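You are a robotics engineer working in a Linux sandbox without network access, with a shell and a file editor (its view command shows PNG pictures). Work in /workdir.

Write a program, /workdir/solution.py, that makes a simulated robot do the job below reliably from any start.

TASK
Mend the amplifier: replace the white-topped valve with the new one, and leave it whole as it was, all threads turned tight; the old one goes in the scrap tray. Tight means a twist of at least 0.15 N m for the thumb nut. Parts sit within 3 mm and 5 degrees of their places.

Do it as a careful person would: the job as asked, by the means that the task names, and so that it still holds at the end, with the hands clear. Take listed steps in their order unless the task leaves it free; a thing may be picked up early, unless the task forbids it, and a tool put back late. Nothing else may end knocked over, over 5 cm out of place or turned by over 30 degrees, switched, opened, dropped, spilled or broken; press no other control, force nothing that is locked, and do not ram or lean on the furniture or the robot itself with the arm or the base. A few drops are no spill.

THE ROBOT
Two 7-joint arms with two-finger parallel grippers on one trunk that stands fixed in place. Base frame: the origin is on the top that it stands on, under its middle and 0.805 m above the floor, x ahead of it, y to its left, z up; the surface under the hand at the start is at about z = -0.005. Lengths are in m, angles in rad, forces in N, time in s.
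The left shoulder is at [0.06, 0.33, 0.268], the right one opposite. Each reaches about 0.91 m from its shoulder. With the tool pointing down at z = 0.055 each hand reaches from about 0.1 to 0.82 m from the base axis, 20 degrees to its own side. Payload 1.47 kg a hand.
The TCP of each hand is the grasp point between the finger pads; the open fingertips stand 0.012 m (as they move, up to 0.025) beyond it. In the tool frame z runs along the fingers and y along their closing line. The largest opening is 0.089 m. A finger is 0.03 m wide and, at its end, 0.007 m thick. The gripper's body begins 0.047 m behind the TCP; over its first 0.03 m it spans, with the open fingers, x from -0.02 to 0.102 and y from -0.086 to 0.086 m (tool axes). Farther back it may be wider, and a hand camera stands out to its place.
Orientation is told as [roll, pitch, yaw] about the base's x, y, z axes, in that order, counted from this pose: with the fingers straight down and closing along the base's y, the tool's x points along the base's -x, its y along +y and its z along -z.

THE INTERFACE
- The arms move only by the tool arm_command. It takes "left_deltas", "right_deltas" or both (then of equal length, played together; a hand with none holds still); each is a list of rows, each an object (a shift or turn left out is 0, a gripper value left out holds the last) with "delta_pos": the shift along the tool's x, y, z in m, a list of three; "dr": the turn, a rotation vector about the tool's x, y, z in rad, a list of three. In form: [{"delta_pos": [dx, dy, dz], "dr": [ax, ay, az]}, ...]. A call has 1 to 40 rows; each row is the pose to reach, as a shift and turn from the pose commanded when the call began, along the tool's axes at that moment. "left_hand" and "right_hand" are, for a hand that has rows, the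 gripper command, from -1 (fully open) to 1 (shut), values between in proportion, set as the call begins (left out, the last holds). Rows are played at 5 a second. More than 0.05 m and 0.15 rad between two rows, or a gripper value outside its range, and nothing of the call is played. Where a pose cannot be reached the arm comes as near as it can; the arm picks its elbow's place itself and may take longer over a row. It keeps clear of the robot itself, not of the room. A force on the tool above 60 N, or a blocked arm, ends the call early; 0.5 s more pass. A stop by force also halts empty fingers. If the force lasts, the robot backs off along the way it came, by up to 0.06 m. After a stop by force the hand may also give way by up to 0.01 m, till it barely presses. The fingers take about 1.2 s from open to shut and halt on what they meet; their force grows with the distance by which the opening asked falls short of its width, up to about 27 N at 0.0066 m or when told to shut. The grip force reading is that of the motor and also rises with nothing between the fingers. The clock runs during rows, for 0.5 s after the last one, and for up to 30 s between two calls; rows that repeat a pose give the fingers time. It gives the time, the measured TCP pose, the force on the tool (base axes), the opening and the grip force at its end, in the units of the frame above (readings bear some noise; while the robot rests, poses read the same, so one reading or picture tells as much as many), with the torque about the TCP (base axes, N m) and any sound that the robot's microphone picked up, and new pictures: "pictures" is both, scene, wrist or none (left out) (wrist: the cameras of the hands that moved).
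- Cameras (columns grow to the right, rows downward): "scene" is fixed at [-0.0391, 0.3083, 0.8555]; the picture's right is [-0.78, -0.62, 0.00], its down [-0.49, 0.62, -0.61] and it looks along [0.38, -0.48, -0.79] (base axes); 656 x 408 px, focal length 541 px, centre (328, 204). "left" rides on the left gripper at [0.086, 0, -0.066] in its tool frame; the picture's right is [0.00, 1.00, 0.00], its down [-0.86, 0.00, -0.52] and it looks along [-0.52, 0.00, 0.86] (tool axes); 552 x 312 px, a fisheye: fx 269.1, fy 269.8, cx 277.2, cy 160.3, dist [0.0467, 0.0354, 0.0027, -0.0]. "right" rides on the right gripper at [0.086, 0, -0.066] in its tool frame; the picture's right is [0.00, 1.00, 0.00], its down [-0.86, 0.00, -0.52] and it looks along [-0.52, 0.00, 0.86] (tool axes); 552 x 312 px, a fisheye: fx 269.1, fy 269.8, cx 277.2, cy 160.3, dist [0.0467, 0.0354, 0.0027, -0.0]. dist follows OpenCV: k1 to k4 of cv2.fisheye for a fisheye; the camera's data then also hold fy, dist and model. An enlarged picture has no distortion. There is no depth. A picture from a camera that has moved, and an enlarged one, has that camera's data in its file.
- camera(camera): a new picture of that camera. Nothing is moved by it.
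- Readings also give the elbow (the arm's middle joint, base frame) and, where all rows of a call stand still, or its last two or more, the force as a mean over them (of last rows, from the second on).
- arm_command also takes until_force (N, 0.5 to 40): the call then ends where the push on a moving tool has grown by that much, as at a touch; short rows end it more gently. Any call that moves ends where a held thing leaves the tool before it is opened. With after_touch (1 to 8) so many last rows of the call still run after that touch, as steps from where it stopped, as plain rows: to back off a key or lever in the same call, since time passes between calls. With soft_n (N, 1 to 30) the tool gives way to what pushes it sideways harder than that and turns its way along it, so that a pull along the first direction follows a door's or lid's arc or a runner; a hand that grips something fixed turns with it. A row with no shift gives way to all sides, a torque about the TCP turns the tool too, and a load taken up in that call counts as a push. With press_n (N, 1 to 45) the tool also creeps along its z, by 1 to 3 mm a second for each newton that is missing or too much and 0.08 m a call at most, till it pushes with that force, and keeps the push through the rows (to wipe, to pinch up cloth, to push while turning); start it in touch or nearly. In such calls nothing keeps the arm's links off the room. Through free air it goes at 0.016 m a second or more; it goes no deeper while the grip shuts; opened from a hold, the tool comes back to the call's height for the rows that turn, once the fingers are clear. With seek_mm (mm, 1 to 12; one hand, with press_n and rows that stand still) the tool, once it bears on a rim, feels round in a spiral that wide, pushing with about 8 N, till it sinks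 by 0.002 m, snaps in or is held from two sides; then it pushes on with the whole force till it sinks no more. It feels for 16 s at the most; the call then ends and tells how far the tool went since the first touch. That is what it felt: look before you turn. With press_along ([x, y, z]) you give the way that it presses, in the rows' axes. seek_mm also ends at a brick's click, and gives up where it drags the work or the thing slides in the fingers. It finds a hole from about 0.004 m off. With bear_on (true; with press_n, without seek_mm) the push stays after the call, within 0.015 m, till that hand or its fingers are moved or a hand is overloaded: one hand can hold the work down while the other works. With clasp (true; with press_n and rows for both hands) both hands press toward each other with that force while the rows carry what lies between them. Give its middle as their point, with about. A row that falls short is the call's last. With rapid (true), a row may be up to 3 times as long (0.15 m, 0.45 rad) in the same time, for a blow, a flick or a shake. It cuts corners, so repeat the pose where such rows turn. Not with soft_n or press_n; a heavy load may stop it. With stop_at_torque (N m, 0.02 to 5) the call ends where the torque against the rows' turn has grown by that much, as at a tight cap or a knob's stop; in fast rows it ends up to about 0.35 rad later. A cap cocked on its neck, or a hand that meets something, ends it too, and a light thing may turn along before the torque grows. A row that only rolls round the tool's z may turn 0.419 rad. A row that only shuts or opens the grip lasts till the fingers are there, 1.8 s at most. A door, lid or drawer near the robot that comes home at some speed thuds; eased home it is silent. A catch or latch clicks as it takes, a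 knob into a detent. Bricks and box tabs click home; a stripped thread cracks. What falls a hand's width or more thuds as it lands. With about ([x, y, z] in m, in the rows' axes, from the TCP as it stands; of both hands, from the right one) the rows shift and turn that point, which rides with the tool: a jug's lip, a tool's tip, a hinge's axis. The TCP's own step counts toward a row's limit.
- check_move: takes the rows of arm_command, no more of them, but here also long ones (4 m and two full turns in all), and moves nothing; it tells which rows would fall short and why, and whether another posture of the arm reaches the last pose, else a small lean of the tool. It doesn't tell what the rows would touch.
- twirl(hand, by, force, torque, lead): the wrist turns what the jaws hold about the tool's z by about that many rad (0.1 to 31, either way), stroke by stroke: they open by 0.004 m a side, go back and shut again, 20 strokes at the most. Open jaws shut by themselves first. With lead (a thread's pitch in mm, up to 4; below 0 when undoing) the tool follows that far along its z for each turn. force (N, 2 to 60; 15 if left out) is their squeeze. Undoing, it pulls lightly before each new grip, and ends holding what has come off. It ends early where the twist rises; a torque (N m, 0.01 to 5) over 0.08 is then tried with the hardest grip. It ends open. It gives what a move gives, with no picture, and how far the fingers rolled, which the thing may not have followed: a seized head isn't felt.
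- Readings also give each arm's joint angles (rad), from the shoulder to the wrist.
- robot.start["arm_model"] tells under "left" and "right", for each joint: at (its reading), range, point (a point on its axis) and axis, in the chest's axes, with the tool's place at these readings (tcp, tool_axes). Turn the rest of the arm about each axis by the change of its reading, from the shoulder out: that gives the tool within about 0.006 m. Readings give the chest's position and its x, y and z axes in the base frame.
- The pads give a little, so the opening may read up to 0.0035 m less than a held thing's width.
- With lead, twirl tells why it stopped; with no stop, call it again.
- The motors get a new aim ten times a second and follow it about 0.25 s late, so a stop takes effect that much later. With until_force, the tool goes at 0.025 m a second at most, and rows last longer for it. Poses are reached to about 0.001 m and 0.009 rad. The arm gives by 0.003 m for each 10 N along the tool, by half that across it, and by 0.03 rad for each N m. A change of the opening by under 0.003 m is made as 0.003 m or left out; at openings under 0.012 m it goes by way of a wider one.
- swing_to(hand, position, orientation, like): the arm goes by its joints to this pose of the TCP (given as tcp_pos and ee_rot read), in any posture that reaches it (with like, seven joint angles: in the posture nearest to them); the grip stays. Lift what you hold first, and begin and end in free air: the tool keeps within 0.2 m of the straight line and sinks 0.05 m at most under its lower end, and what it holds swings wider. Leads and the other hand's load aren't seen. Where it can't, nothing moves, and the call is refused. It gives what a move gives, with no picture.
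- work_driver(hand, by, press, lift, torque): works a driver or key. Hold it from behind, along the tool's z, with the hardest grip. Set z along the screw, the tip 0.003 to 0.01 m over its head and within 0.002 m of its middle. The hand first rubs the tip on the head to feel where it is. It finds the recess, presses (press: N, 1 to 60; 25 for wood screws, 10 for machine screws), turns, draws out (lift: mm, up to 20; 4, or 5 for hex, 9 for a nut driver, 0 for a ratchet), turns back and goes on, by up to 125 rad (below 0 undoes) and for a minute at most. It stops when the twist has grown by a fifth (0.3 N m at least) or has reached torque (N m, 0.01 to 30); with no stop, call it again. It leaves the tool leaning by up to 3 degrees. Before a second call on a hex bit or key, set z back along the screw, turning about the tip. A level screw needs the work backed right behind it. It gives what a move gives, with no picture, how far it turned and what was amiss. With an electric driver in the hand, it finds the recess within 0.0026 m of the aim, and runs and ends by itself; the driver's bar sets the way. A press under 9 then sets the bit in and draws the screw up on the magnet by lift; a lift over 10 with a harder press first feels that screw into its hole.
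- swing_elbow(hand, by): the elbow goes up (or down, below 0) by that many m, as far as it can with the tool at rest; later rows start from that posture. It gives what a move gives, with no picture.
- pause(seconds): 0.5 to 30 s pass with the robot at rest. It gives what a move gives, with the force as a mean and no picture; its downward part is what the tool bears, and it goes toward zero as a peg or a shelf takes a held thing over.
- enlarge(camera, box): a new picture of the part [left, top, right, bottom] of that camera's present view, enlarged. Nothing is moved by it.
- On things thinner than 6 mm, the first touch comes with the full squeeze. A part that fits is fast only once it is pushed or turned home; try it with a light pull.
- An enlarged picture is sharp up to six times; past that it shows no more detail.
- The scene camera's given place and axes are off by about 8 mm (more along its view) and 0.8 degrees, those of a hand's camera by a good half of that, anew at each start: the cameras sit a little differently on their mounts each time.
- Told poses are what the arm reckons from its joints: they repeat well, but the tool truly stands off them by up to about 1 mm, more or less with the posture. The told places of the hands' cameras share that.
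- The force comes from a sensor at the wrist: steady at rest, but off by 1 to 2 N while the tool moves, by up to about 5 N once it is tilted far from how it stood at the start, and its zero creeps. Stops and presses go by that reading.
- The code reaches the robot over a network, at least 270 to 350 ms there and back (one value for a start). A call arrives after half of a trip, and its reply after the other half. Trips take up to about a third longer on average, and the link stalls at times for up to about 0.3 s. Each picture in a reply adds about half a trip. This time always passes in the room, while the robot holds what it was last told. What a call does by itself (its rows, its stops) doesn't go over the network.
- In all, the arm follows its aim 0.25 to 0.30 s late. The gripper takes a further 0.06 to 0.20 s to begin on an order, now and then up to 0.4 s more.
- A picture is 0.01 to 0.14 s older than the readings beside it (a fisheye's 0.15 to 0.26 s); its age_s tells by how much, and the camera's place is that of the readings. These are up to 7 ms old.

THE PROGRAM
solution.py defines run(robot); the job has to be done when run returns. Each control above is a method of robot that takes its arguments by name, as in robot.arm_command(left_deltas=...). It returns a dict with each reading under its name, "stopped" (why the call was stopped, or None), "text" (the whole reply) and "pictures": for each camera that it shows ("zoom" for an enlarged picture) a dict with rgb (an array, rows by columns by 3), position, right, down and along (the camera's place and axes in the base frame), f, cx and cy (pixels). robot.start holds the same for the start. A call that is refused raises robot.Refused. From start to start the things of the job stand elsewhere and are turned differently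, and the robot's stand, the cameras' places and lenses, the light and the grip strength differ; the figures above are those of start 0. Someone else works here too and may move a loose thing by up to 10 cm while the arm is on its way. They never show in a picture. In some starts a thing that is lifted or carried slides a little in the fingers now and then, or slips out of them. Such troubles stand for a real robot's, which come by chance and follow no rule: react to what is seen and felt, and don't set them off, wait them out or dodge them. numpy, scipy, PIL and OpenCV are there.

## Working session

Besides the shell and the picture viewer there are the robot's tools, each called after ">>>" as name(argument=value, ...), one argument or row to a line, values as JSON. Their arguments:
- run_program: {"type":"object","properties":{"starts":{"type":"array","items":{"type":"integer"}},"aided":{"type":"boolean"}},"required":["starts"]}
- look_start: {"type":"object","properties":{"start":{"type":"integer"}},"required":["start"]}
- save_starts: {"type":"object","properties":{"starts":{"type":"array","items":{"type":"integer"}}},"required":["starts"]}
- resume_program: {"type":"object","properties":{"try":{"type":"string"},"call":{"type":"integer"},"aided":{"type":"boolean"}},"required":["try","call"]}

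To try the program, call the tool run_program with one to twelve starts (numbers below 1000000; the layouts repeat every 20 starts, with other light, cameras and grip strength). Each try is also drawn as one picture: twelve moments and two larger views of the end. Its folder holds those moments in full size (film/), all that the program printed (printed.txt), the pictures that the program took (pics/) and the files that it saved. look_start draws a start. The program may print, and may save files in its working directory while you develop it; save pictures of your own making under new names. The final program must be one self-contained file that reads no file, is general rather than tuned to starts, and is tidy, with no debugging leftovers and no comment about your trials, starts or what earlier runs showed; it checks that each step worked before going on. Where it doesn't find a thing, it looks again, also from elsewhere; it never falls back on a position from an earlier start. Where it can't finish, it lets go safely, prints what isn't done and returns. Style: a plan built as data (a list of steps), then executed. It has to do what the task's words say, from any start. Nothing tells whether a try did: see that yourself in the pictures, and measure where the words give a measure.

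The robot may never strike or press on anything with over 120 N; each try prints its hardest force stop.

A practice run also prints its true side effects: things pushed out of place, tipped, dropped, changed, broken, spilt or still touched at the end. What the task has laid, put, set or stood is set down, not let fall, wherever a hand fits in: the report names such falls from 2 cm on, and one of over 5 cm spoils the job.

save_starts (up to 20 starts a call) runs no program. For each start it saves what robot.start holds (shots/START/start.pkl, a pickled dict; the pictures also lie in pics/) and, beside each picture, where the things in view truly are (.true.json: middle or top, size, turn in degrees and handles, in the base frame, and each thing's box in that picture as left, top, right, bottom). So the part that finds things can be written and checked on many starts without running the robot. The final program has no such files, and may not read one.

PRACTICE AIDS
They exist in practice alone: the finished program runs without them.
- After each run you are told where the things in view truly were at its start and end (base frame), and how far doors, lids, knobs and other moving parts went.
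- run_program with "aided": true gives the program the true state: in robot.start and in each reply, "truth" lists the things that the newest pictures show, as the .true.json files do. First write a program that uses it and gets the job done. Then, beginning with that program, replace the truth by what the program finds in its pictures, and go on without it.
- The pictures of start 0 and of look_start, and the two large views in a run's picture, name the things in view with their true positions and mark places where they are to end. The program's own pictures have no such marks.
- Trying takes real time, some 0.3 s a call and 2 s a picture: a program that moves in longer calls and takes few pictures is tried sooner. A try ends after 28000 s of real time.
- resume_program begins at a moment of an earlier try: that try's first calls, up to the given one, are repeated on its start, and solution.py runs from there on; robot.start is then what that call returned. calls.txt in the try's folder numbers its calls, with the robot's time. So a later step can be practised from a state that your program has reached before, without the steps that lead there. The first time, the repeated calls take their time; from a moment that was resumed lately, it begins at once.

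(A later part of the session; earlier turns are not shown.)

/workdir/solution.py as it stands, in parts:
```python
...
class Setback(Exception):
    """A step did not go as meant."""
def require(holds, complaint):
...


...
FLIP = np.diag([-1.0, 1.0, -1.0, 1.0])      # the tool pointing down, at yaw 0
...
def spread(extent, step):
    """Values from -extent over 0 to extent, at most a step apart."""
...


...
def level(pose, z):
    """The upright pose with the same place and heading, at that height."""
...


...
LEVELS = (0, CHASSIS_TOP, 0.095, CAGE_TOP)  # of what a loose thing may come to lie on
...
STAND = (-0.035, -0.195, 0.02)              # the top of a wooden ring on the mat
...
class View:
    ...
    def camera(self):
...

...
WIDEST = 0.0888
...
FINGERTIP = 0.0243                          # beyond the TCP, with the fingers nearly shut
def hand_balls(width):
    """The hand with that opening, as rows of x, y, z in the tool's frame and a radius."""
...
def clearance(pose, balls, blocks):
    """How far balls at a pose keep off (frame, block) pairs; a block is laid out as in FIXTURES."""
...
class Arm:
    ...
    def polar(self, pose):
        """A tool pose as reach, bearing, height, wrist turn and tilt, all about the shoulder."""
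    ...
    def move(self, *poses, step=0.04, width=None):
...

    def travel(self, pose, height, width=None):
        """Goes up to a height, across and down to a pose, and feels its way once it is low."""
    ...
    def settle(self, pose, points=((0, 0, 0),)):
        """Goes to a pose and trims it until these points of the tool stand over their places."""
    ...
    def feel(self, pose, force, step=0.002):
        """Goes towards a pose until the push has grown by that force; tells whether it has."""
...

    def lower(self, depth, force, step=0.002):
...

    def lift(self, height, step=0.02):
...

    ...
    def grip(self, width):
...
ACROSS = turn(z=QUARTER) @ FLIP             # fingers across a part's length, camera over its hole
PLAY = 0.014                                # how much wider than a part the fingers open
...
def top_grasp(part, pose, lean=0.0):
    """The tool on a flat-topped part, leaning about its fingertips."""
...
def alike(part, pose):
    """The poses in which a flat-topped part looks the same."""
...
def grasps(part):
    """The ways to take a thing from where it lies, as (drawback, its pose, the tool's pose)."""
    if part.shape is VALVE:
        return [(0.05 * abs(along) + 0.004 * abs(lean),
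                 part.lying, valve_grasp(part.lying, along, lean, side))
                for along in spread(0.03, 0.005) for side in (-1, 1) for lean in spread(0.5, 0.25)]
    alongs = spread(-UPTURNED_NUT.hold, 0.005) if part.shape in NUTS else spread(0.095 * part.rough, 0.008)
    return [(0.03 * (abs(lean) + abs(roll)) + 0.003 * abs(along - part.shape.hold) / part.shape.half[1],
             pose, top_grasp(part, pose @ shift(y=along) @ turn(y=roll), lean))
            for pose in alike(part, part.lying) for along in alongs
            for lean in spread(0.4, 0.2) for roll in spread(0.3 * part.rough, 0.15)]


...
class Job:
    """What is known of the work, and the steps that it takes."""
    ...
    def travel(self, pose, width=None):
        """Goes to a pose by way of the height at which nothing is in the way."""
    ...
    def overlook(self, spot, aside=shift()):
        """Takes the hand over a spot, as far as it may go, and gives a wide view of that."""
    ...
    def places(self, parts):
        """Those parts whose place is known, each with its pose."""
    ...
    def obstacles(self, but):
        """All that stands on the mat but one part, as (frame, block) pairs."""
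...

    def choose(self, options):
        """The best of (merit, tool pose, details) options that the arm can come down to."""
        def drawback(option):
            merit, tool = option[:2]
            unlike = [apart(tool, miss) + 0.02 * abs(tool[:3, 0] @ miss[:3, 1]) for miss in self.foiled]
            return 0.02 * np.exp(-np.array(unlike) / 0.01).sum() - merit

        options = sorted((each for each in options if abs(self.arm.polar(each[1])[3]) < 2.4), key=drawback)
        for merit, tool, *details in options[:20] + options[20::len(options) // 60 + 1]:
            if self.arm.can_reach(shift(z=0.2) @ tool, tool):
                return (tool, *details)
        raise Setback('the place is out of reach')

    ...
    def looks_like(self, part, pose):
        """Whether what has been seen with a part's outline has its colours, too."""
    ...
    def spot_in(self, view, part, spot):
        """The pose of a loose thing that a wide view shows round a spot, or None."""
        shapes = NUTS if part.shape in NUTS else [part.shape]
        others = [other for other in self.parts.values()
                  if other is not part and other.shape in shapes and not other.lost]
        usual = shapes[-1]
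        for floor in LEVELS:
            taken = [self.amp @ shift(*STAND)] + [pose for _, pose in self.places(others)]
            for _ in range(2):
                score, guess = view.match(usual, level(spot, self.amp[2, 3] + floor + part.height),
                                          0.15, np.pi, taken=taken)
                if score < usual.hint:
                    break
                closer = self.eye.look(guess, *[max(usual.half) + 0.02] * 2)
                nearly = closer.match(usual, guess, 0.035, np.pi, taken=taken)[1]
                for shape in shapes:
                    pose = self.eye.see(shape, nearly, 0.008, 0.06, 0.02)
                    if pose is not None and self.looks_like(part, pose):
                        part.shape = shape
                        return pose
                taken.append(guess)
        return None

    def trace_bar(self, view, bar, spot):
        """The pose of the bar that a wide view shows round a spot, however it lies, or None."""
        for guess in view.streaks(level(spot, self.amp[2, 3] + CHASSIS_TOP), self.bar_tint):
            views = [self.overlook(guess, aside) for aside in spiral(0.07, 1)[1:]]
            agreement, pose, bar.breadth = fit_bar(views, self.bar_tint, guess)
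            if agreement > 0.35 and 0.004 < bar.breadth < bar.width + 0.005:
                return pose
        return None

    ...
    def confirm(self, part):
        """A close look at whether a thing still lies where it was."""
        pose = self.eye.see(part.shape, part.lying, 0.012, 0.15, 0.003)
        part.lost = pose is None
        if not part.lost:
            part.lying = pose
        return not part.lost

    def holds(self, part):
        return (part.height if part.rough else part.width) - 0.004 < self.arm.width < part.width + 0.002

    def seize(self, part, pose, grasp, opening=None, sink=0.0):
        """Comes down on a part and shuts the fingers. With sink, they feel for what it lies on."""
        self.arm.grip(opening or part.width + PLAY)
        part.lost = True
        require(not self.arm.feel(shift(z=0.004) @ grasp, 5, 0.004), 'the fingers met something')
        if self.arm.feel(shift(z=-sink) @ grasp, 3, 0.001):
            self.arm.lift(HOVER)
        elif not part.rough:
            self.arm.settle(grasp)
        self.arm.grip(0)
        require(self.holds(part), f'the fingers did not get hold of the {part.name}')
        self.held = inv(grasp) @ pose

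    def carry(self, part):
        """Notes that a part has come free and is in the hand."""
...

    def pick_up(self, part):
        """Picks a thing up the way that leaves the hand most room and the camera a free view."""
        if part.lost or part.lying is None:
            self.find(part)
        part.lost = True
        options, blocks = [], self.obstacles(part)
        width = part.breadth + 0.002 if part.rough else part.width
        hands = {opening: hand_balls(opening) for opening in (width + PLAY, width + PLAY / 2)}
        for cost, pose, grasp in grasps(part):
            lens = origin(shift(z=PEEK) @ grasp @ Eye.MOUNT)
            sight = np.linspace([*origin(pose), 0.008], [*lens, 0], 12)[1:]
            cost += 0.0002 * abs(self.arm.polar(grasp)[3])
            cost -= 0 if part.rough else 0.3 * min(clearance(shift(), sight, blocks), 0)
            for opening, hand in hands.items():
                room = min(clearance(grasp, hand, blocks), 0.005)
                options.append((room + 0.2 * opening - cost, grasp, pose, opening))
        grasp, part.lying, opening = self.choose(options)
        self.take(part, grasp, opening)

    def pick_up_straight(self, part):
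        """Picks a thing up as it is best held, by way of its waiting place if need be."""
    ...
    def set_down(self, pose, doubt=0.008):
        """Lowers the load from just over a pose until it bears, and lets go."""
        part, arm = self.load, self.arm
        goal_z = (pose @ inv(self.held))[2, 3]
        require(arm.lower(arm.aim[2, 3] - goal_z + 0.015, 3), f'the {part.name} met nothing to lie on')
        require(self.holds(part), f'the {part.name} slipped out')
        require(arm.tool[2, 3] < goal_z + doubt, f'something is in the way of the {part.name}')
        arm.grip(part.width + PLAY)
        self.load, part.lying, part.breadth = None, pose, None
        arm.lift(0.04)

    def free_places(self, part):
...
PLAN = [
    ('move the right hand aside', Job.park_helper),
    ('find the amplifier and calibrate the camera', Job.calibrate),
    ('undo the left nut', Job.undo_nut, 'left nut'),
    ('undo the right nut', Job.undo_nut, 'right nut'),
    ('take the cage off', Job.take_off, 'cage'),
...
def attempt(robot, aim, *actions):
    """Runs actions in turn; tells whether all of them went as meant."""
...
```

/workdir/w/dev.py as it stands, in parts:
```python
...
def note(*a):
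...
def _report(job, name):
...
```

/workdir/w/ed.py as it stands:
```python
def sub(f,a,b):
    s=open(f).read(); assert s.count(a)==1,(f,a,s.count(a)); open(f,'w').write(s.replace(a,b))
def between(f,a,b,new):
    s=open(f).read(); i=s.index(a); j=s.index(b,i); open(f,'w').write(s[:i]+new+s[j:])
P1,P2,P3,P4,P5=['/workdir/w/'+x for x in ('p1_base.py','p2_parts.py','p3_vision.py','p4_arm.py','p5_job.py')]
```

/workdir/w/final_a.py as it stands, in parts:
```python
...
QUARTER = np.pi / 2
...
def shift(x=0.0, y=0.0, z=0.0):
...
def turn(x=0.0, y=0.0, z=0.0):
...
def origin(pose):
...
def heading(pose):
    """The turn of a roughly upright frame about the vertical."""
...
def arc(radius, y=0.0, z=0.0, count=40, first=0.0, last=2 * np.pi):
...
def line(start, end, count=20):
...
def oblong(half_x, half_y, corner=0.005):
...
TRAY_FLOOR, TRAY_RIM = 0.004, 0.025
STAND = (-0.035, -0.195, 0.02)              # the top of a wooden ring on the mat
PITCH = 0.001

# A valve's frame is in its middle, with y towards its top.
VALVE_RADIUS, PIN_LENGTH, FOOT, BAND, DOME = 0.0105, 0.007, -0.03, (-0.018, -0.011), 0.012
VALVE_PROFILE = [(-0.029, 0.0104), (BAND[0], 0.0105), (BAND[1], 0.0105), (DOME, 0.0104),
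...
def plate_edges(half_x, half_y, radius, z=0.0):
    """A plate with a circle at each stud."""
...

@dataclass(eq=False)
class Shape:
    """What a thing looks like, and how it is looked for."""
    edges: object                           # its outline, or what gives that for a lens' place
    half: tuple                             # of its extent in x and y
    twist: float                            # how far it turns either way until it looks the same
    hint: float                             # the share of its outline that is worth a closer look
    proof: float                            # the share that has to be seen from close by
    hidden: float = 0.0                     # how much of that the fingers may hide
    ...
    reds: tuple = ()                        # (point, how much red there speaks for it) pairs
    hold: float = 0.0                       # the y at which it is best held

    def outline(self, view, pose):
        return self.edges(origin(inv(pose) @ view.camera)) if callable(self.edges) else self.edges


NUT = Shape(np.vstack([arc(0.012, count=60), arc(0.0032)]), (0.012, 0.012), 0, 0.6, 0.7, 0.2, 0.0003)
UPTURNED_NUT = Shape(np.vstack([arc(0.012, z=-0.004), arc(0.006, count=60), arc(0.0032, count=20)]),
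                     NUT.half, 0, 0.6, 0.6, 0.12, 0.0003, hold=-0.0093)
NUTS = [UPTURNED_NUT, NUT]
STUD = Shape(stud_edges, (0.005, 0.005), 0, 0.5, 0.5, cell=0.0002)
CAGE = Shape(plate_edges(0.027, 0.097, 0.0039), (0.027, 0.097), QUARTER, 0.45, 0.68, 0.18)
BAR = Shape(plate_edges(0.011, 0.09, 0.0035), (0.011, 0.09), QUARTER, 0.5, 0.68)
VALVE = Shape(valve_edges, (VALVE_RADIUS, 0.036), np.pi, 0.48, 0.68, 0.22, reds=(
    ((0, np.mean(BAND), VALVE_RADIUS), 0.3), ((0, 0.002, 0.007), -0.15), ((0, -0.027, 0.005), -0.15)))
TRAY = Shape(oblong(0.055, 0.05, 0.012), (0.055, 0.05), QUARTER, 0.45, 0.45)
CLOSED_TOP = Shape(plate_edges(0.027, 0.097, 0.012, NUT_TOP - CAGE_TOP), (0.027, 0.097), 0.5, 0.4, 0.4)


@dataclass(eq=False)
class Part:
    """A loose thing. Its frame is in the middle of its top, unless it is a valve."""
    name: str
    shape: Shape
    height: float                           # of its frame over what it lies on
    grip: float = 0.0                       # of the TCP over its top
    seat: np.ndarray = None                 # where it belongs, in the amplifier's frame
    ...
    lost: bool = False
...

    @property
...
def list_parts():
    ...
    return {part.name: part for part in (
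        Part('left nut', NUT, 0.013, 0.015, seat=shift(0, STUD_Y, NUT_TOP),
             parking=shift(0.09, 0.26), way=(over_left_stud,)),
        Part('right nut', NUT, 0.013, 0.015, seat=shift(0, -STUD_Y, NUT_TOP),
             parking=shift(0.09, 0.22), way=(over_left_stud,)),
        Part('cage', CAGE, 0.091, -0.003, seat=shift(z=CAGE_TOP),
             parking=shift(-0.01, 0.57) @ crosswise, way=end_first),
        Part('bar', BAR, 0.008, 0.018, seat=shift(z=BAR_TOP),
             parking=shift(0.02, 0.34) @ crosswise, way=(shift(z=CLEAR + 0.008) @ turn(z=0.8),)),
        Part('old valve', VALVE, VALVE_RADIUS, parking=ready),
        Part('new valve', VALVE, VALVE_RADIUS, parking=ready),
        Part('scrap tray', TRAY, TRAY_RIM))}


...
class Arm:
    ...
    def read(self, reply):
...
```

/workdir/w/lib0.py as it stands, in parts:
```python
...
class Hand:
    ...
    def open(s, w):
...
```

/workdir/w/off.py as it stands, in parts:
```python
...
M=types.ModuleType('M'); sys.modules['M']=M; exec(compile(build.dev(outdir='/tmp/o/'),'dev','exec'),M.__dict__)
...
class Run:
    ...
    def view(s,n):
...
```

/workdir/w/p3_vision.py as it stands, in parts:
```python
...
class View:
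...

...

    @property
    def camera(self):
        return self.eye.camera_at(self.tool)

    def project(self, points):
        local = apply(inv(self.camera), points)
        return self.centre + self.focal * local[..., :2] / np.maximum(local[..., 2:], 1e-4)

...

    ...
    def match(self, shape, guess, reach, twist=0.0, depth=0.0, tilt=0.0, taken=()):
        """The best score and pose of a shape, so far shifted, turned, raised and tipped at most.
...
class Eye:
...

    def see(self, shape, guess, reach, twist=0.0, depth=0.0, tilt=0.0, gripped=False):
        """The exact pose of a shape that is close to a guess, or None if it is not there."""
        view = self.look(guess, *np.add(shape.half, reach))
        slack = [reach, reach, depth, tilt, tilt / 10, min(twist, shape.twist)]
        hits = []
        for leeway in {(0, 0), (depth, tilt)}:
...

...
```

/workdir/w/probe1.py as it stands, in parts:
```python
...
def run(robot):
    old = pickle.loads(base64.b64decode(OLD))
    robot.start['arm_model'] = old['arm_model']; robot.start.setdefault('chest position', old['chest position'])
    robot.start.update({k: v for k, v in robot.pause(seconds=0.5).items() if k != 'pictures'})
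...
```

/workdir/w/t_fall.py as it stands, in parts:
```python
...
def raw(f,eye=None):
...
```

View /workdir/w/a.png

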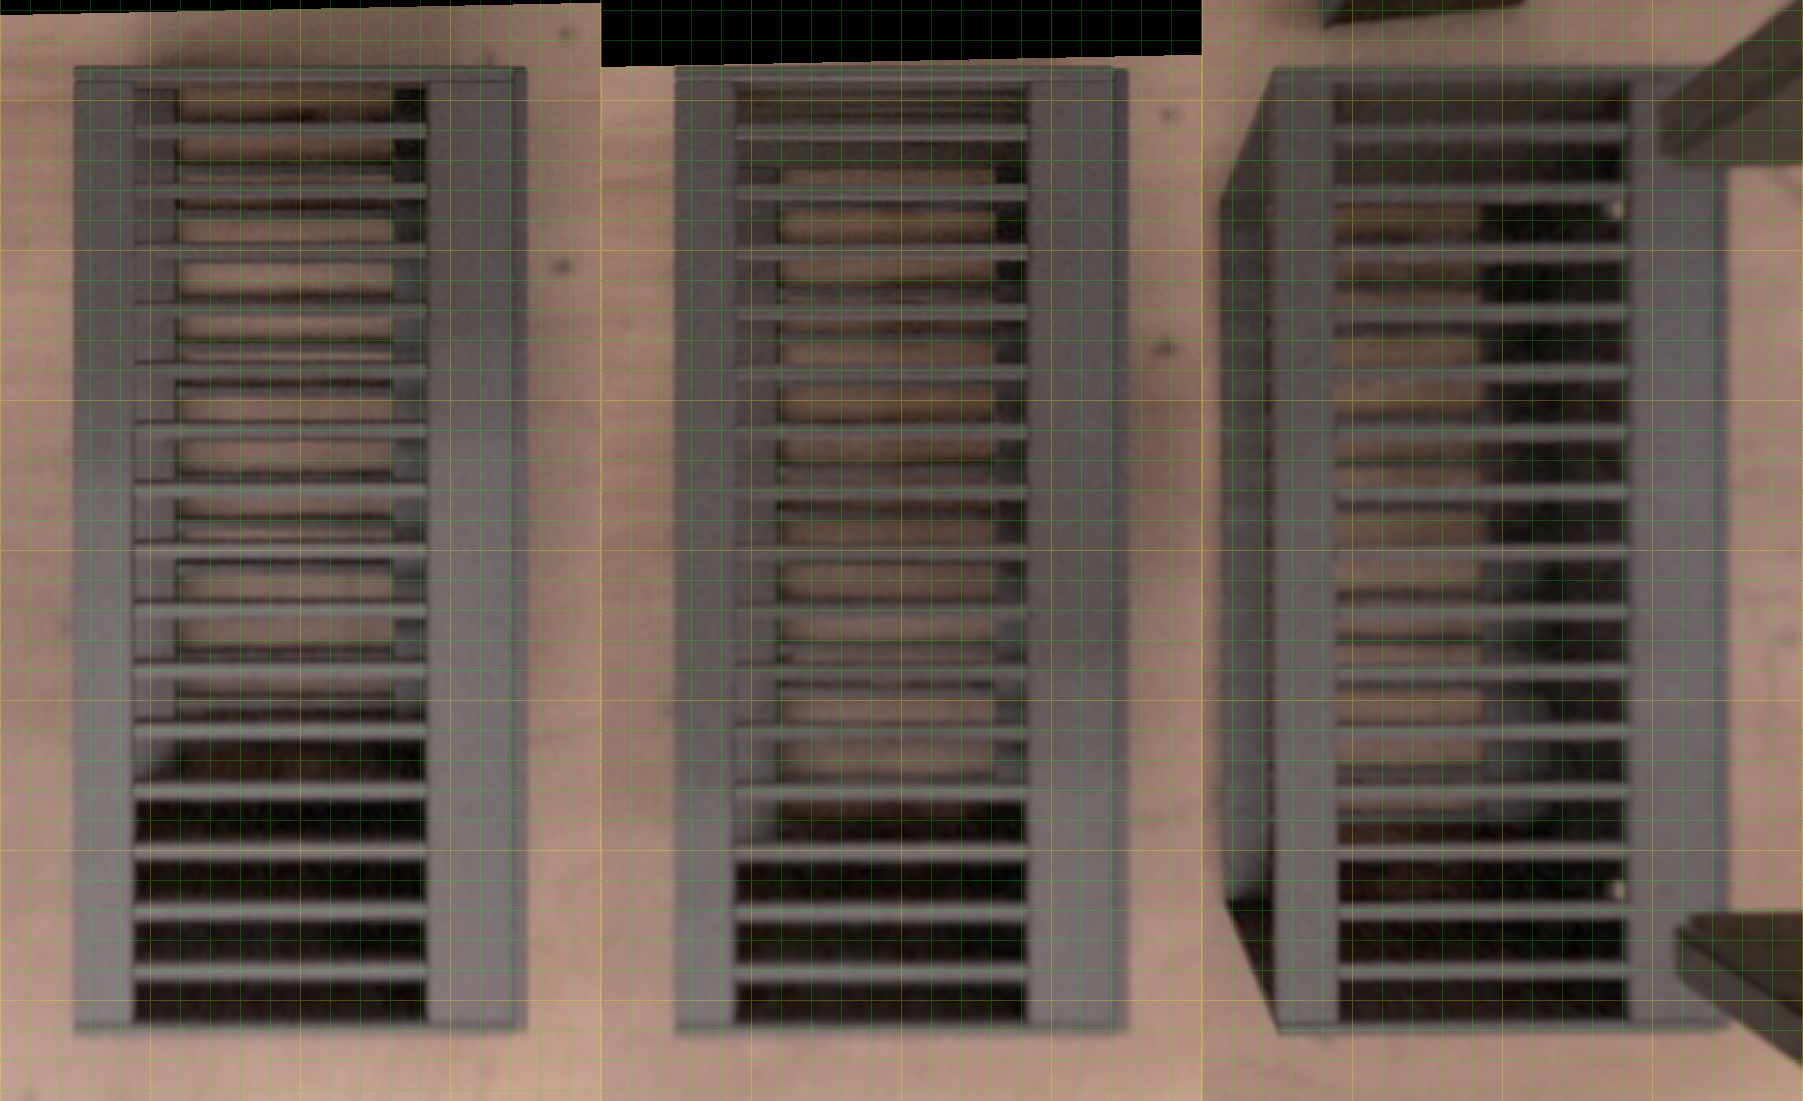

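```bash
cd /workdir/w && python3 - <<'E'
from ed import *
import pickle
print(pickle.load(open('/workdir/shots/4/start.pkl','rb'))['arm_model']['left']['range'])
sub(P2,'''@dataclass(eq=False)
class Shape:''','''def grille_edges():
    """A side of the cage: its rim, the rails between the slats, and the slats."""
    return np.vstack(
        [oblong(0.0455, 0.097)]
        + [line((x, y - 0.09, 0), (x, y + 0.09, 0), 16) for x in (-0.0335, 0.0255) for y in (-0.002, 0, 0.002)]
        + [line((-0.03, y + edge, 0), (0.022, y + edge, 0), 3)
           for y in np.linspace(-0.084, 0.084, 15) for edge in (-0.0015, 0.0015)])


@dataclass(eq=False)
class Shape:''')
sub(P2,'''    hold: float = 0.0                       # the y at which it is best held
''','''    hold: float = 0.0                       # the y at which it is best held
    height: float = 0.0                     # of its frame over what it lies on
''')
between(P2,'NUT = Shape(','CLOSED_TOP =','''NUT = Shape(np.vstack([arc(0.012, count=60), arc(0.0032)]),
            (0.012, 0.012), 0, 0.6, 0.7, 0.2, 0.0003, height=0.013)
UPTURNED_NUT = Shape(np.vstack([arc(0.012, z=-0.004), arc(0.006, count=60), arc(0.0032, count=20)]),
                     NUT.half, 0, 0.6, 0.6, 0.12, 0.0003, hold=-0.0093, height=0.013)
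NUTS = [UPTURNED_NUT, NUT]
STUD = Shape(stud_edges, (0.005, 0.005), 0, 0.5, 0.5, cell=0.0002)
CAGE = Shape(plate_edges(0.027, 0.097, 0.0039), (0.027, 0.097), QUARTER, 0.45, 0.68, 0.18, height=0.091)
FALLEN_CAGE = Shape(grille_edges(), (0.0455, 0.097), np.pi, 0.5, 0.75, height=0.054)
CAGES = [CAGE, FALLEN_CAGE]
BAR = Shape(plate_edges(0.011, 0.09, 0.0035), (0.011, 0.09), QUARTER, 0.5, 0.68, height=0.008)
VALVE = Shape(valve_edges, (VALVE_RADIUS, 0.036), np.pi, 0.48, 0.68, 0.22, height=VALVE_RADIUS, reds=(
    ((0, np.mean(BAND), VALVE_RADIUS), 0.3), ((0, 0.002, 0.007), -0.15), ((0, -0.027, 0.005), -0.15)))
TRAY = Shape(oblong(0.055, 0.05, 0.012), (0.055, 0.05), QUARTER, 0.45, 0.45, height=TRAY_RIM)
''')
sub(P2,'''    height: float                           # of its frame over what it lies on
    grip''','''    grip''')
sub(P2,'''    @property
    def rough(self):''','''    @property
    def height(self):
        return self.shape.height

    @property
    def rough(self):''')
sub(P2,"Part('left nut', NUT, 0.013, 0.015,","Part('left nut', NUT, 0.015,")
sub(P2,"Part('right nut', NUT, 0.013, 0.015,","Part('right nut', NUT, 0.015,")
sub(P2,"CAGE, 0.091, -0.003,","CAGE, -0.003,")
sub(P2,"BAR, 0.008, 0.018,","BAR, 0.018,")
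sub(P2,"'old valve', VALVE, VALVE_RADIUS,","'old valve', VALVE,")
sub(P2,"'new valve', VALVE, VALVE_RADIUS,","'new valve', VALVE,")
sub(P2,"TRAY, TRAY_RIM))}","TRAY))}")
sub(P2,"PITCH = 0.001\n","""PITCH = 0.001
GRILLE = shift(-0.027, 0, -0.0455) @ turn(y=-QUARTER)   # the cage's side, in the frame of its top
PINCH = 0.0505                              # from the cage's end to the far side of its fourth slat
""")
sub(P3,"depth=0.0, tilt=0.0, gripped=False):","depth=0.0, tilt=0.0, gripped=False, loose=False):")
sub(P3,"        slack = [reach, reach, depth, tilt, tilt / 10, min(twist, shape.twist)]\n","""        propped = 0.1 * (loose and shape in CAGES)      # a cage may rest on something with one edge
        slack = [reach, reach, depth, tilt + propped, tilt / 10 + propped, min(twist, shape.twist)]
""")
E
cat > t_fall2.py <<'E'
from t_fall import *
import time
np.set_printoptions(precision=3,suppress=True)
class E2(Eye):
    def look(s,*a): return s.v
for run,c,lo,hi in (('037_start304',(0.379,0.714,0.0),450,472),('037_start303',(0.38,0.70,0.0),460,480),('037_start304',(0.379,0.714,0.0),200,210),('037_start304',(0.33,0.1,0.0),472,486)):
  for f in sorted(glob.glob(f'/workdir/runs/{run}/pics/*_zoom.png')):
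    n=int(f[-12:-9])
    if not lo<=n<hi: continue
    e=E2.__new__(E2); e.error,e.sag=np.zeros(6),np.zeros(2); v=e.v=raw(f,e); M._N[0]=n; out=[]
    for sh in CAGES:
        t=time.time(); s,g=v.match(sh,shift(*c)@shift(z=sh.height-0.005)@turn(z=1.5),0.15,np.pi); o=f'{s:.2f}'
        if s>sh.hint-0.05:
            s2,g=v.match(sh,g,0.035,np.pi); p=e.see(sh,g,0.008,0.06,0.02,loose=True); l=open('/tmp/o/notes.txt').read().splitlines()[-1].split(')')[1].split()[0]
            o+=f' {s2:.2f} sup {l}'+('' if p is None else f' {origin(p)} h {heading(p):.2f} n {p[:2,2]}')
        out.append(o+f' {time.time()-t:.0f}s')
    print(run[-3:],n,' | '.join(out),flush=True)
E
timeout 560 python3 t_fall2.py 2>&1 | head -50
```

```text
[[-3.05433, 3.05433], [-2.02458, 2.05949], [-3.05433, 3.05433], [-0.05236, 3.15905], [-3.05433, 3.05433], [-1.65806, 3.10669], [-3.05433, 3.05433]]
304 453 0.35 1s | 0.42 2s
304 459 0.00 1s | 0.01 2s
304 462 0.34 1s | 0.59 0.53 sup 0.92 [0.373 0.679 0.036] h 1.57 n [-0.011 -0.005] 10s
304 464 0.41 0.33 sup 0.6491 5s | 0.50 0.45 sup 0.6686 9s
304 466 0.41 0.33 sup 0.8588 [0.401 0.679 0.069] h 1.57 n [ 0.026 -0.047] 5s | 0.58 0.55 sup 0.9077 [0.373 0.679 0.036] h 1.58 n [-0.014  0.004] 9s
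304 468 0.43 0.30 sup 0.7244 [0.404 0.67  0.079] h 1.57 n [-0.012  0.202] 5s | 0.64 0.56 sup 0.9202 [0.372 0.679 0.036] h 1.57 n [-0.006  0.004] 9s
304 470 0.32 1s | 0.58 0.49 sup 0.9148 [0.372 0.68  0.036] h 1.57 n [-0.007 -0.002] 9s
303 464 0.00 1s | 0.03 2s
303 466 0.44 0.39 sup 0.7008 [0.418 0.74  0.096] h 1.45 n [0.032 0.137] 5s | 0.73 0.64 sup 0.9448 [0.389 0.753 0.058] h 1.45 n [-0.01  -0.145] 9s
303 467 0.46 0.38 sup 0.6486 5s | 0.74 0.67 sup 0.954 [0.389 0.753 0.058] h 1.45 n [-0.012 -0.162] 9s
303 468 0.44 0.38 sup 0.679 5s | 0.75 0.68 sup 0.9571 [0.389 0.753 0.058] h 1.45 n [-0.013 -0.166] 9s
303 470 0.46 0.46 sup 0.7447 [0.354 0.814 0.074] h 3.08 n [-0.021 -0.038] 5s | 0.71 0.72 sup 0.9305 [0.389 0.752 0.055] h 1.45 n [-0.027 -0.162] 9s
303 472 0.50 0.41 sup 0.7165 [0.414 0.743 0.088] h 1.45 n [0.024 0.016] 5s | 0.73 0.60 sup 0.9417 [0.389 0.754 0.058] h 1.45 n [-0.015 -0.14 ] 9s
303 473 0.53 0.46 sup 0.7274 [0.412 0.743 0.086] h 1.45 n [ 0.011 -0.013] 5s | 0.73 0.63 sup 0.9632 [0.389 0.754 0.058] h 1.45 n [-0.015 -0.16 ] 10s
303 474 0.53 0.44 sup 0.6215 5s | 0.73 0.65 sup 0.9877 [0.389 0.754 0.058] h 1.45 n [-0.012 -0.172] 9s
303 477 0.34 1s | 0.57 0.52 sup 0.5845 9s
303 479 0.41 0.42 sup 0.5027 5s | 0.68 0.61 sup 0.8493 [0.39  0.752 0.057] h 1.45 n [-0.009 -0.169] 10s
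304 201 0.31 1s | 0.31 2s
304 202 0.00 1s | 0.01 2s
304 204 0.00 1s | 0.00 2s
304 206 0.61 0.56 sup 0.9844 [0.379 0.714 0.073] h 1.48 n [-0.002 -0.007] 4s | 0.30 2s
304 207 0.61 0.58 sup 0.9979 [0.379 0.714 0.074] h 1.48 n [-0.007 -0.003] 5s | 0.29 2s
304 472 0.44 0.35 sup 0.6226 5s | 0.33 2s
304 473 0.44 0.36 sup 0.6693 5s | 0.34 2s
304 474 0.43 0.33 sup 0.5813 5s | 0.33 2s
304 477 0.35 1s | 0.36 2s
304 478 0.36 1s | 0.35 2s
304 479 0.34 1s | 0.37 2s
304 481 0.39 1s | 0.29 2s
304 483 0.46 0.40 sup 0.5488 5s | 0.35 2s
304 484 0.46 0.41 sup 0.5263 5s | 0.36 2s
304 485 0.47 0.40 sup 0.5132 5s | 0.34 2s
```

```bash
cd /workdir/w && python3 - <<'E'
from ed import *
sub(P2,"        + [line((x, y - 0.09, 0), (x, y + 0.09, 0), 16) for x in (-0.0335, 0.0255) for y in (-0.002, 0, 0.002)]\n","        + [line((x, -0.092, 0), (x, 0.092, 0), 48) for x in (-0.0335, 0.0255)]\n")
sub(P2,"np.pi, 0.5, 0.75, height=0.054)","np.pi, 0.48, 0.8, height=0.054)")
between(P5,"        usual = shapes[-1]\n","    def trace_bar",'''        for floor, shapes in product(LEVELS, guises):
            usual = shapes[-1]
            taken = [self.amp @ shift(*STAND)] * (usual not in CAGES) + [pose for _, pose in self.places(others)]
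            for _ in range(2):
                score, guess = view.match(usual, level(spot, self.amp[2, 3] + floor + usual.height),
                                          0.15, np.pi, taken=taken)
                note('search', part.name, floor, score, origin(guess))  #D
                if score < usual.hint:
                    break
                closer = self.eye.look(guess, *[max(usual.half) + 0.02] * 2)
                nearly = closer.match(usual, guess, 0.035, np.pi, taken=taken)[1]
                for shape in shapes:
                    pose = self.eye.see(shape, nearly, 0.008, 0.06, 0.02, loose=True)
                    if pose is not None and self.looks_like(part, pose):
                        part.shape, part.breadth = shape, None
                        return pose
                taken.append(guess)
        return None

''')
sub(P5,'''        shapes = NUTS if part.shape in NUTS else [part.shape]
        others = [other for other in self.parts.values()
                  if other is not part and other.shape in shapes and not other.lost]
''','''        guises = ([[FALLEN_CAGE], [CAGE]] if part.shape in CAGES
                  else [NUTS] if part.shape in NUTS else [[part.shape]])
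        others = [other for other in self.parts.values()
                  if other is not part and other.shape in guises[0] and not other.lost]
''')
sub(P5,"part.lying, 0.012, 0.15, 0.003)","part.lying, 0.012, 0.15, 0.003, loose=True)")
sub(P5,"return (part.height if part.rough else part.width) - 0.004 < self.arm.width","return (0.004 if part.rough else part.width - 0.004) < self.arm.width")
sub(P5,"    def choose(self, options):","    def choose(self, options, wrist=2.4):")
sub(P5,"[3]) < 2.4), key=drawback)","[3]) < wrist), key=drawback)")
sub(P5,'''        part.lost = True
        options, blocks = [], self.obstacles(part)
''','''        part.lost = True
        if part.shape is FALLEN_CAGE:
            return self.pinch(part)
        options, blocks = [], self.obstacles(part)
''')
sub(P5,'''    def pick_up(self, part):''','''    def pinch(self, cage):
        """Picks the fallen cage up by an end and a slat, as it is too wide for the fingers that way."""
        arm, opening = self.arm, PINCH + 0.006
        hand, blocks = hand_balls(opening), self.obstacles(cage)
        holds = [shift(0, y, -0.001) @ turn(y=0.42) @ shift(z=0.0215) @ turn(z=np.pi) @ FLIP
                 for y in (-0.0737, 0.0737)]
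        grasps = [(cage.lying @ hold, hold) for hold in holds]
        grasp, hold = self.choose([(min(clearance(grasp, hand, blocks), 0.02) - 0.002 * abs(arm.polar(grasp)[3]),
                                    grasp, hold) for grasp, hold in grasps], wrist=2.85)
        self.travel(shift(z=0.09) @ cage.lying @ shift(y=-hold[1, 3]) @ hold, WIDEST)
        require(self.confirm(cage), 'the cage is not where it was')
        cage.lost = True
        arm.move(shift(z=0.03) @ cage.lying @ hold, width=opening)
        for aside in sorted(spread(0.003, 0.001), key=abs):
            grasp, above = [cage.lying @ shift(0, aside, z) @ hold for z in (0, 0.011)]
            arm.settle(above, [(0, 0, FINGERTIP)])
            arm.feel(grasp, 2.5, 0.001)
            note('pinch', aside, (arm.tool[2, 3] - grasp[2, 3]) * 1000)  #D
            if arm.tool[2, 3] < grasp[2, 3] + 0.003:
                break
        else:
            raise Setback('no finger goes in between the slats')
        arm.grip(0)
        self.eye.robot.camera(camera='left')  #D
        cage.shape, cage.breadth, self.held = CAGE, PINCH, inv(GRILLE @ hold)
        self.carry(cage)
        require(not arm.lower(-0.025, 12, step=0.005), 'the cage is caught')

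    def pick_up(self, part):''')
sub(P5,'''        arm.grip(part.width + PLAY)
        self.load, part.lying, part.breadth = None, pose, None
        arm.lift(0.04)
''','''        pinched = part.shape is CAGE and part.rough
        self.eye.robot.camera(camera='left') if pinched else None  #D
        arm.grip(PINCH + 0.004 if pinched else part.width + PLAY)
        self.load, part.lying, part.breadth = None, pose, None
        if pinched:
            arm.move(arm.aim @ shift(z=-0.03), step=0.003)
        arm.lift(0.04)
''')
sub(P5,'''    return [(0.03 * (abs(lean) + abs(roll)) + 0.003 * abs(along - part.shape.hold) / part.shape.half[1],
             pose, top_grasp(part, pose @ shift(y=along) @ turn(y=roll), lean))
            for pose in alike(part, part.lying) for along in alongs
''','''    return [(0.03 * (abs(lean) + abs(roll)) + 0.003 * abs(along - part.shape.hold) / part.shape.half[1]
             + 0.002 * (turned and part.shape not in NUTS),
             pose, top_grasp(part, pose @ shift(y=along) @ turn(y=roll), lean))
            for turned, pose in enumerate(alike(part, part.lying)) for along in alongs
''')
E
cat > tip.py <<'E'

def _tip_test(job):
    """knock the parked cage over (sense and extra spin by seed), then let the program cope"""
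    cage, arm = job.parts['cage'], job.arm
    seed = int(abs(job.eye.error[0]) * 1e9) + SALT; rng = np.random.default_rng(seed)
    for n in range(ROUNDS):
        sense = 1 if (seed + n) % 2 else -1
        job.pick_up_straight(cage)
        spot = job.amp @ shift(rng.uniform(-0.04, 0.02), rng.uniform(0.3, 0.6) if n else 0.57, 0.091) @ turn(z=rng.uniform(0, 1.8) if n else QUARTER + rng.uniform(-0.2, 0.2))
        job.travel(shift(z=0.03) @ spot @ inv(job.held)); job.set_down(spot, 0.03)
        a, b = [cage.lying @ shift(sense * x, 0, 0.012) @ ACROSS for x in (0.06, -0.03)]
        job.travel(a, 0); arm.move(b, step=0.008); arm.lift(0.15); note('TIPPED', sense); _report(job, 'cage')
        cage.lost = True
        if n < ROUNDS - 1:
            for k in range(3):
                if attempt(job.eye.robot, 'stand up', *([job.recover] if k else []), partial(job.take_off, 'cage')): break
            job.overlook(cage.lying); note('STOOD'); _report(job, 'cage')
ROUNDS = 3
_put = Job.put_on; _DONE = []
def _put_on(job, name):
    if not _DONE: _DONE.append(1); _tip_test(job)
    _put(job, name)
PLAN[12] = ('put the cage on', _put_on, 'cage')
E
python3 build.py run="036_start263:put the cage,036_start265:put the cage,036_start275:put the cage" stop="set the right nut on" && cat tip.py >> ../solution.py; grep -c FLIPTEST ../runs/036_start{263,265,275,266,277,279}/notes.txt
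```

```text
resume 036_start263 call 472 1046.1
resume 036_start265 call 405 880.1
resume 036_start275 call 498 1103.1
1663 lines
../runs/036_start263/notes.txt:1
../runs/036_start265/notes.txt:0
../runs/036_start275/notes.txt:1
../runs/036_start266/notes.txt:1
../runs/036_start277/notes.txt:0
../runs/036_start279/notes.txt:1
```

>>> resume_program(
  try="036_start265",
  call=405,
  aided=true,
)

```text
start 265: the program ran to its end; ended at 1120 s after 119 calls; force stops 0; side effects: none; picture: runs/039_start265/film.png
truly, at the start (base frame, m): 
truly, at the end (base frame, m): keeper bar middle [0.308, 0.137, 0.115], turned -96.0 degrees; valve cage middle [0.308, 0.137, 0.088], turned -96.0 degrees; preamp valve middle [0.312, 0.181, 0.072], turned -96.0 degrees; mains valve middle [0.303, 0.093, 0.076], turned -96.0 degrees; new valve middle [0.307, 0.137, 0.079], turned 173.0 degrees; thumb nut middle [0.424, 0.386, 0.006], turned -152.0 degrees; thumb nut middle [0.42, 0.347, 0.006], turned -120.0 degrees; white-topped valve middle [0.228, -0.139, 0.014], turned 169.0 degrees; scrap tray top [0.227, -0.142, 0.004], turned 169.0 degrees; amplifier middle [0.337, 0.134, 0.072], turned -96.0 degrees; amplifier board middle [0.291, 0.128, 0.005], turned -96.0 degrees; amplifier leaflet middle [0.56, -0.037, 0.134], turned -100.0 degrees; scrap tray middle [0.227, -0.142, 0.012], turned 169.0 degrees; bench tuner switch middle [0.542, 0.388, 0.035], turned to -0.0 degrees (shut 0.0, open 50.0); fret file middle [0.543, 0.026, 0.478], turned -107.0 degrees; guitar slide middle [0.584, 0.228, 0.501], turned -97.0 degrees
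truly, parts that move: bench tuner switch turns from 0 (shut) to 50 (open) degrees: -0 at the start, -0 to -0 on the way, -0 at the end; battery tester test button slides from 0 (shut) to 4 (open) mm: -0 at the start, -0 to -0 on the way, -0 at the end; height gauge switch turns from 0 (shut) to 50 (open) degrees: -0 at the start, -0 to -0 on the way, -0 at the end; height gauge slider slides from 0 (shut) to 58 (open) mm: 0 at the start, 0 to 0 on the way, 0 at the end
Setback while trying to put the cage on: the cage is not where it was
calls 524 clock 1119.2 wall 305 cpu 37
```

```bash
cd /workdir && grep -v "^\[[0-9 .]*\]    \. " runs/039_start265/notes.txt | grep -v check | cut -c1-170 | head -60; grep -B4 TIPPED runs/039_start265/notes.txt | cut -c1-150 | head -6
```

```text
[405 0] ===== put the cage on
[406 0] chose 0.0184 [ 0.4786  0.9035  0.0778 -1.0045  0.     -0.    ]
[410 888.7] see (0.027, 0.097) 1.0 [-0.89 -0.22 -0.09] [ 2. -6. -0.] [0.3563 0.7051 0.0807]
[432 938.2] TIPPED 1
[433 938.2] DROP cage amp frame [0.007 0.513 0.037] -1.0 tilt 0 [-0.009, 0.081]
[435 944.4] see (0.027, 0.097) 0.3903 [ 2.87 -0.3  -0.08] [ -0.  -0. -12.] [0.3102 0.1366 0.1333]
[437 950.0] search cage 0 0.3637 [0.3726 0.6374 0.0534]
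[437 950.0] search cage 0 0.6225 [0.3657 0.6504 0.0904]
[439 950.0] see (0.027, 0.097) 0.9955 [ -2.65  -2.46 -10.08] [ -1. -18.   7.] [0.3674 0.6477 0.0803]
[440 950.0] chose 0.0184 [ 0.442   0.8019  0.0773 -0.8073  0.0182 -0.0007]
[444 964.8] see (0.027, 0.097) 1.0 [-0.56  0.43  0.41] [ 2. 16. -0.] [0.3669 0.6471 0.0807]
[457 986.8] chose 0.006 [ 0.4777  0.9032  0.0784 -1.0056  0.     -0.    ]
[461 996.5] see (0.027, 0.097) 0.8174 [-0.28  0.3  -0.09] [3. 1. 5.] [0.3554 0.7059 0.1114]
[463 996.5] held cage [-0.27  0.12 -0.15] [1. 1. 6.]
[469 1012.8] STOOD
[470 1012.8] DROP cage amp frame [-0.01   0.571  0.037] -6.0 tilt 0 [-0.009, 0.081]
[471 1012.8] chose 0.0184 [ 0.4777  0.9032  0.0784 -1.0056  0.      0.    ]
[475 1019.7] see (0.027, 0.097) 0.0897 [12.43  5.24 -0.66] [  22.   -3. -124.] [0.3518 0.7181 0.0807]
[475 1019.7] SETBACK put the cage on the cage is not where it was
[481 1034.6] see (0.027, 0.097) 0.4063 [2.78 0.18 0.37] [ 0. -0. -9.] [0.3102 0.1371 0.1338]
[483 1040.2] search cage 0 0.3052 [0.3187 0.8217 0.0534]
[483 1040.2] search cage 0 0.6405 [0.274  0.7365 0.0904]
[485 1040.2] see (0.027, 0.097) 1.0 [ 0.33  9.16 -9.64] [-3. -5. -2.] [0.2641 0.7378 0.0808]
[486 1040.2] chose 0.0184 [ 0.456   1.1066  0.0778 -1.2109  0.0042 -0.0036]
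[490 1055.5] see (0.027, 0.097) 1.0 [-0.49 -0.14 -0.24] [ 4. -2.  1.] [0.2642 0.7373 0.0805]
[505 1085.8] see (0.027, 0.097) 0.7955 [-0.36  0.22  0.34] [ 4. -0.  2.] [0.3069 0.1381 0.2599]
[507 1085.8] held cage [-0.32  0.37  0.25] [ 4. -1.  2.]
[516 1109.2] offer [0. 0. 0.] sunk 7.2522
[521 1116.3] see (0.005, 0.005) 0.8796 [-0.01 -0.6  -0.  ] [-0. -0. -0.] [0.3157 0.2182 0.1444]
[522 1116.3] see (0.005, 0.005) 1.0 [-0.01 -0.07 -0.  ] [-0. -0.  0.] [0.299  0.0555 0.1444]
[522 1116.3] amp [0.3073 0.1369 0.1444] -0.1024 -0.0006 span 0.1635
[524 1119.2] see (0.027, 0.097) 0.7923 [ 0.35  0.7  -0.47] [0. 0. 0.] [0.3078 0.1378 0.1329]
[524 1119.2] ===== set the right nut on
[428 928.1]    . l [0.3704 0.7647 0.1389] e [-0.3  0.8  0.2] [ 0.  2. -3.] w 0.0 F [-0.3 -0.6  0.3] T [ 0.11 -0.06 -0.01] q [-0.5  0.3 -0.5  1.9  0.2 
[429 930.6]    . l [0.3708 0.7642 0.1026] e [0.1 0.3 0.2] [ 0.  2. -2.] w 0.0 F [-0.3 -0.8  0.2] T [ 0.12 -0.04 -0.02] q [-0.5  0.4 -0.5  1.9  0.2  0.
[431 935.5]    . l [0.367  0.6764 0.1051] e [0.4 2.4 2.7] [ 6. -3.  7.] w 0.0 F [-0.5  1.5  4. ] T [ 0.15 -0.03  0.  ] q [-0.4  0.2 -0.5  2.2  0.1  0.
[432 938.2]    . l [0.3667 0.6748 0.2525] e [0.1 0.8 0.1] [ 2. -0.  5.] w 0.0 F [-0.3 -0.8  0. ] T [ 0.11 -0.05 -0.01] q [-0.4 -0.  -0.5  2.  -0.   1.
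[432 938.2] TIPPED 1
```

```bash
cd /workdir/w && cat > tip.py <<'E'

def _try(job, *a):
    return any(attempt(job.eye.robot, 'test', *([job.recover] if k else []), partial(*a)) for k in range(4))
def _tip_test(job):
    cage, arm = job.parts['cage'], job.arm
    seed = int(abs(job.eye.error[0]) * 1e9) + SALT; rng = np.random.default_rng(seed)
    for n in range(ROUNDS):
        sense = 1 if (seed + n) % 2 else -1
        if not _try(job, job.pick_up_straight, cage): raise SystemExit
        spot = job.amp @ shift(rng.uniform(-0.04, 0.02), rng.uniform(0.3, 0.6) if n > 1 else 0.55, 0.091) @ turn(z=rng.uniform(0, 1.8) if n > 1 else QUARTER + rng.uniform(-0.2, 0.2))
        job.travel(shift(z=0.03) @ spot @ inv(job.held))
        arm.move(shift(z=0.015) @ spot @ turn(y=0.6 * sense) @ inv(job.held)); arm.lower(0.03, 2); arm.grip(WIDEST); arm.move(arm.aim @ shift(z=-0.06)); arm.lift(0.1)
        job.load, cage.lying, cage.lost = None, spot, True
        job.overlook(spot); note('TIPPED', sense); _report(job, 'cage')
        if n < ROUNDS - 1:
            _try(job, job.take_off, 'cage')
            job.overlook(cage.lying); note('STOOD'); _report(job, 'cage')
ROUNDS = 4
_put = Job.put_on; _DONE = []
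def _put_on(job, name):
    if not _DONE: _DONE.append(1); _tip_test(job)
    _put(job, name)
PLAN[12] = ('put the cage on', _put_on, 'cage')
E
python3 build.py run="036_start265:put the cage" stop="set the right nut on" && cat tip.py >> ../solution.py
```

```text
resume 036_start265 call 405 880.1
1663 lines
```

>>> resume_program(
  try="036_start265",
  call=405,
  aided=true,
)

```text
start 265: the program ran to its end; ended at 1535 s after 301 calls; force stops 0; side effects: none; picture: runs/040_start265/film.png
truly, at the start (base frame, m): 
truly, at the end (base frame, m): 
truly, parts that move: battery tester test button slides from 0 (shut) to 4 (open) mm: -0 at the start, -0 to -0 on the way, -0 at the end; bench tuner switch turns from 0 (shut) to 50 (open) degrees: -0 at the start, -0 to -0 on the way, -0 at the end; height gauge slider slides from 0 (shut) to 58 (open) mm: 0 at the start, 0 to 0 on the way, 0 at the end; height gauge switch turns from 0 (shut) to 50 (open) degrees: -0 at the start, -0 to -0 on the way, -0 at the end
Setback while trying to test: the cage is not where it was
Setback while trying to put the cage on: what was held slipped out
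calls 706 clock 1534.5 wall 745 cpu 92
```

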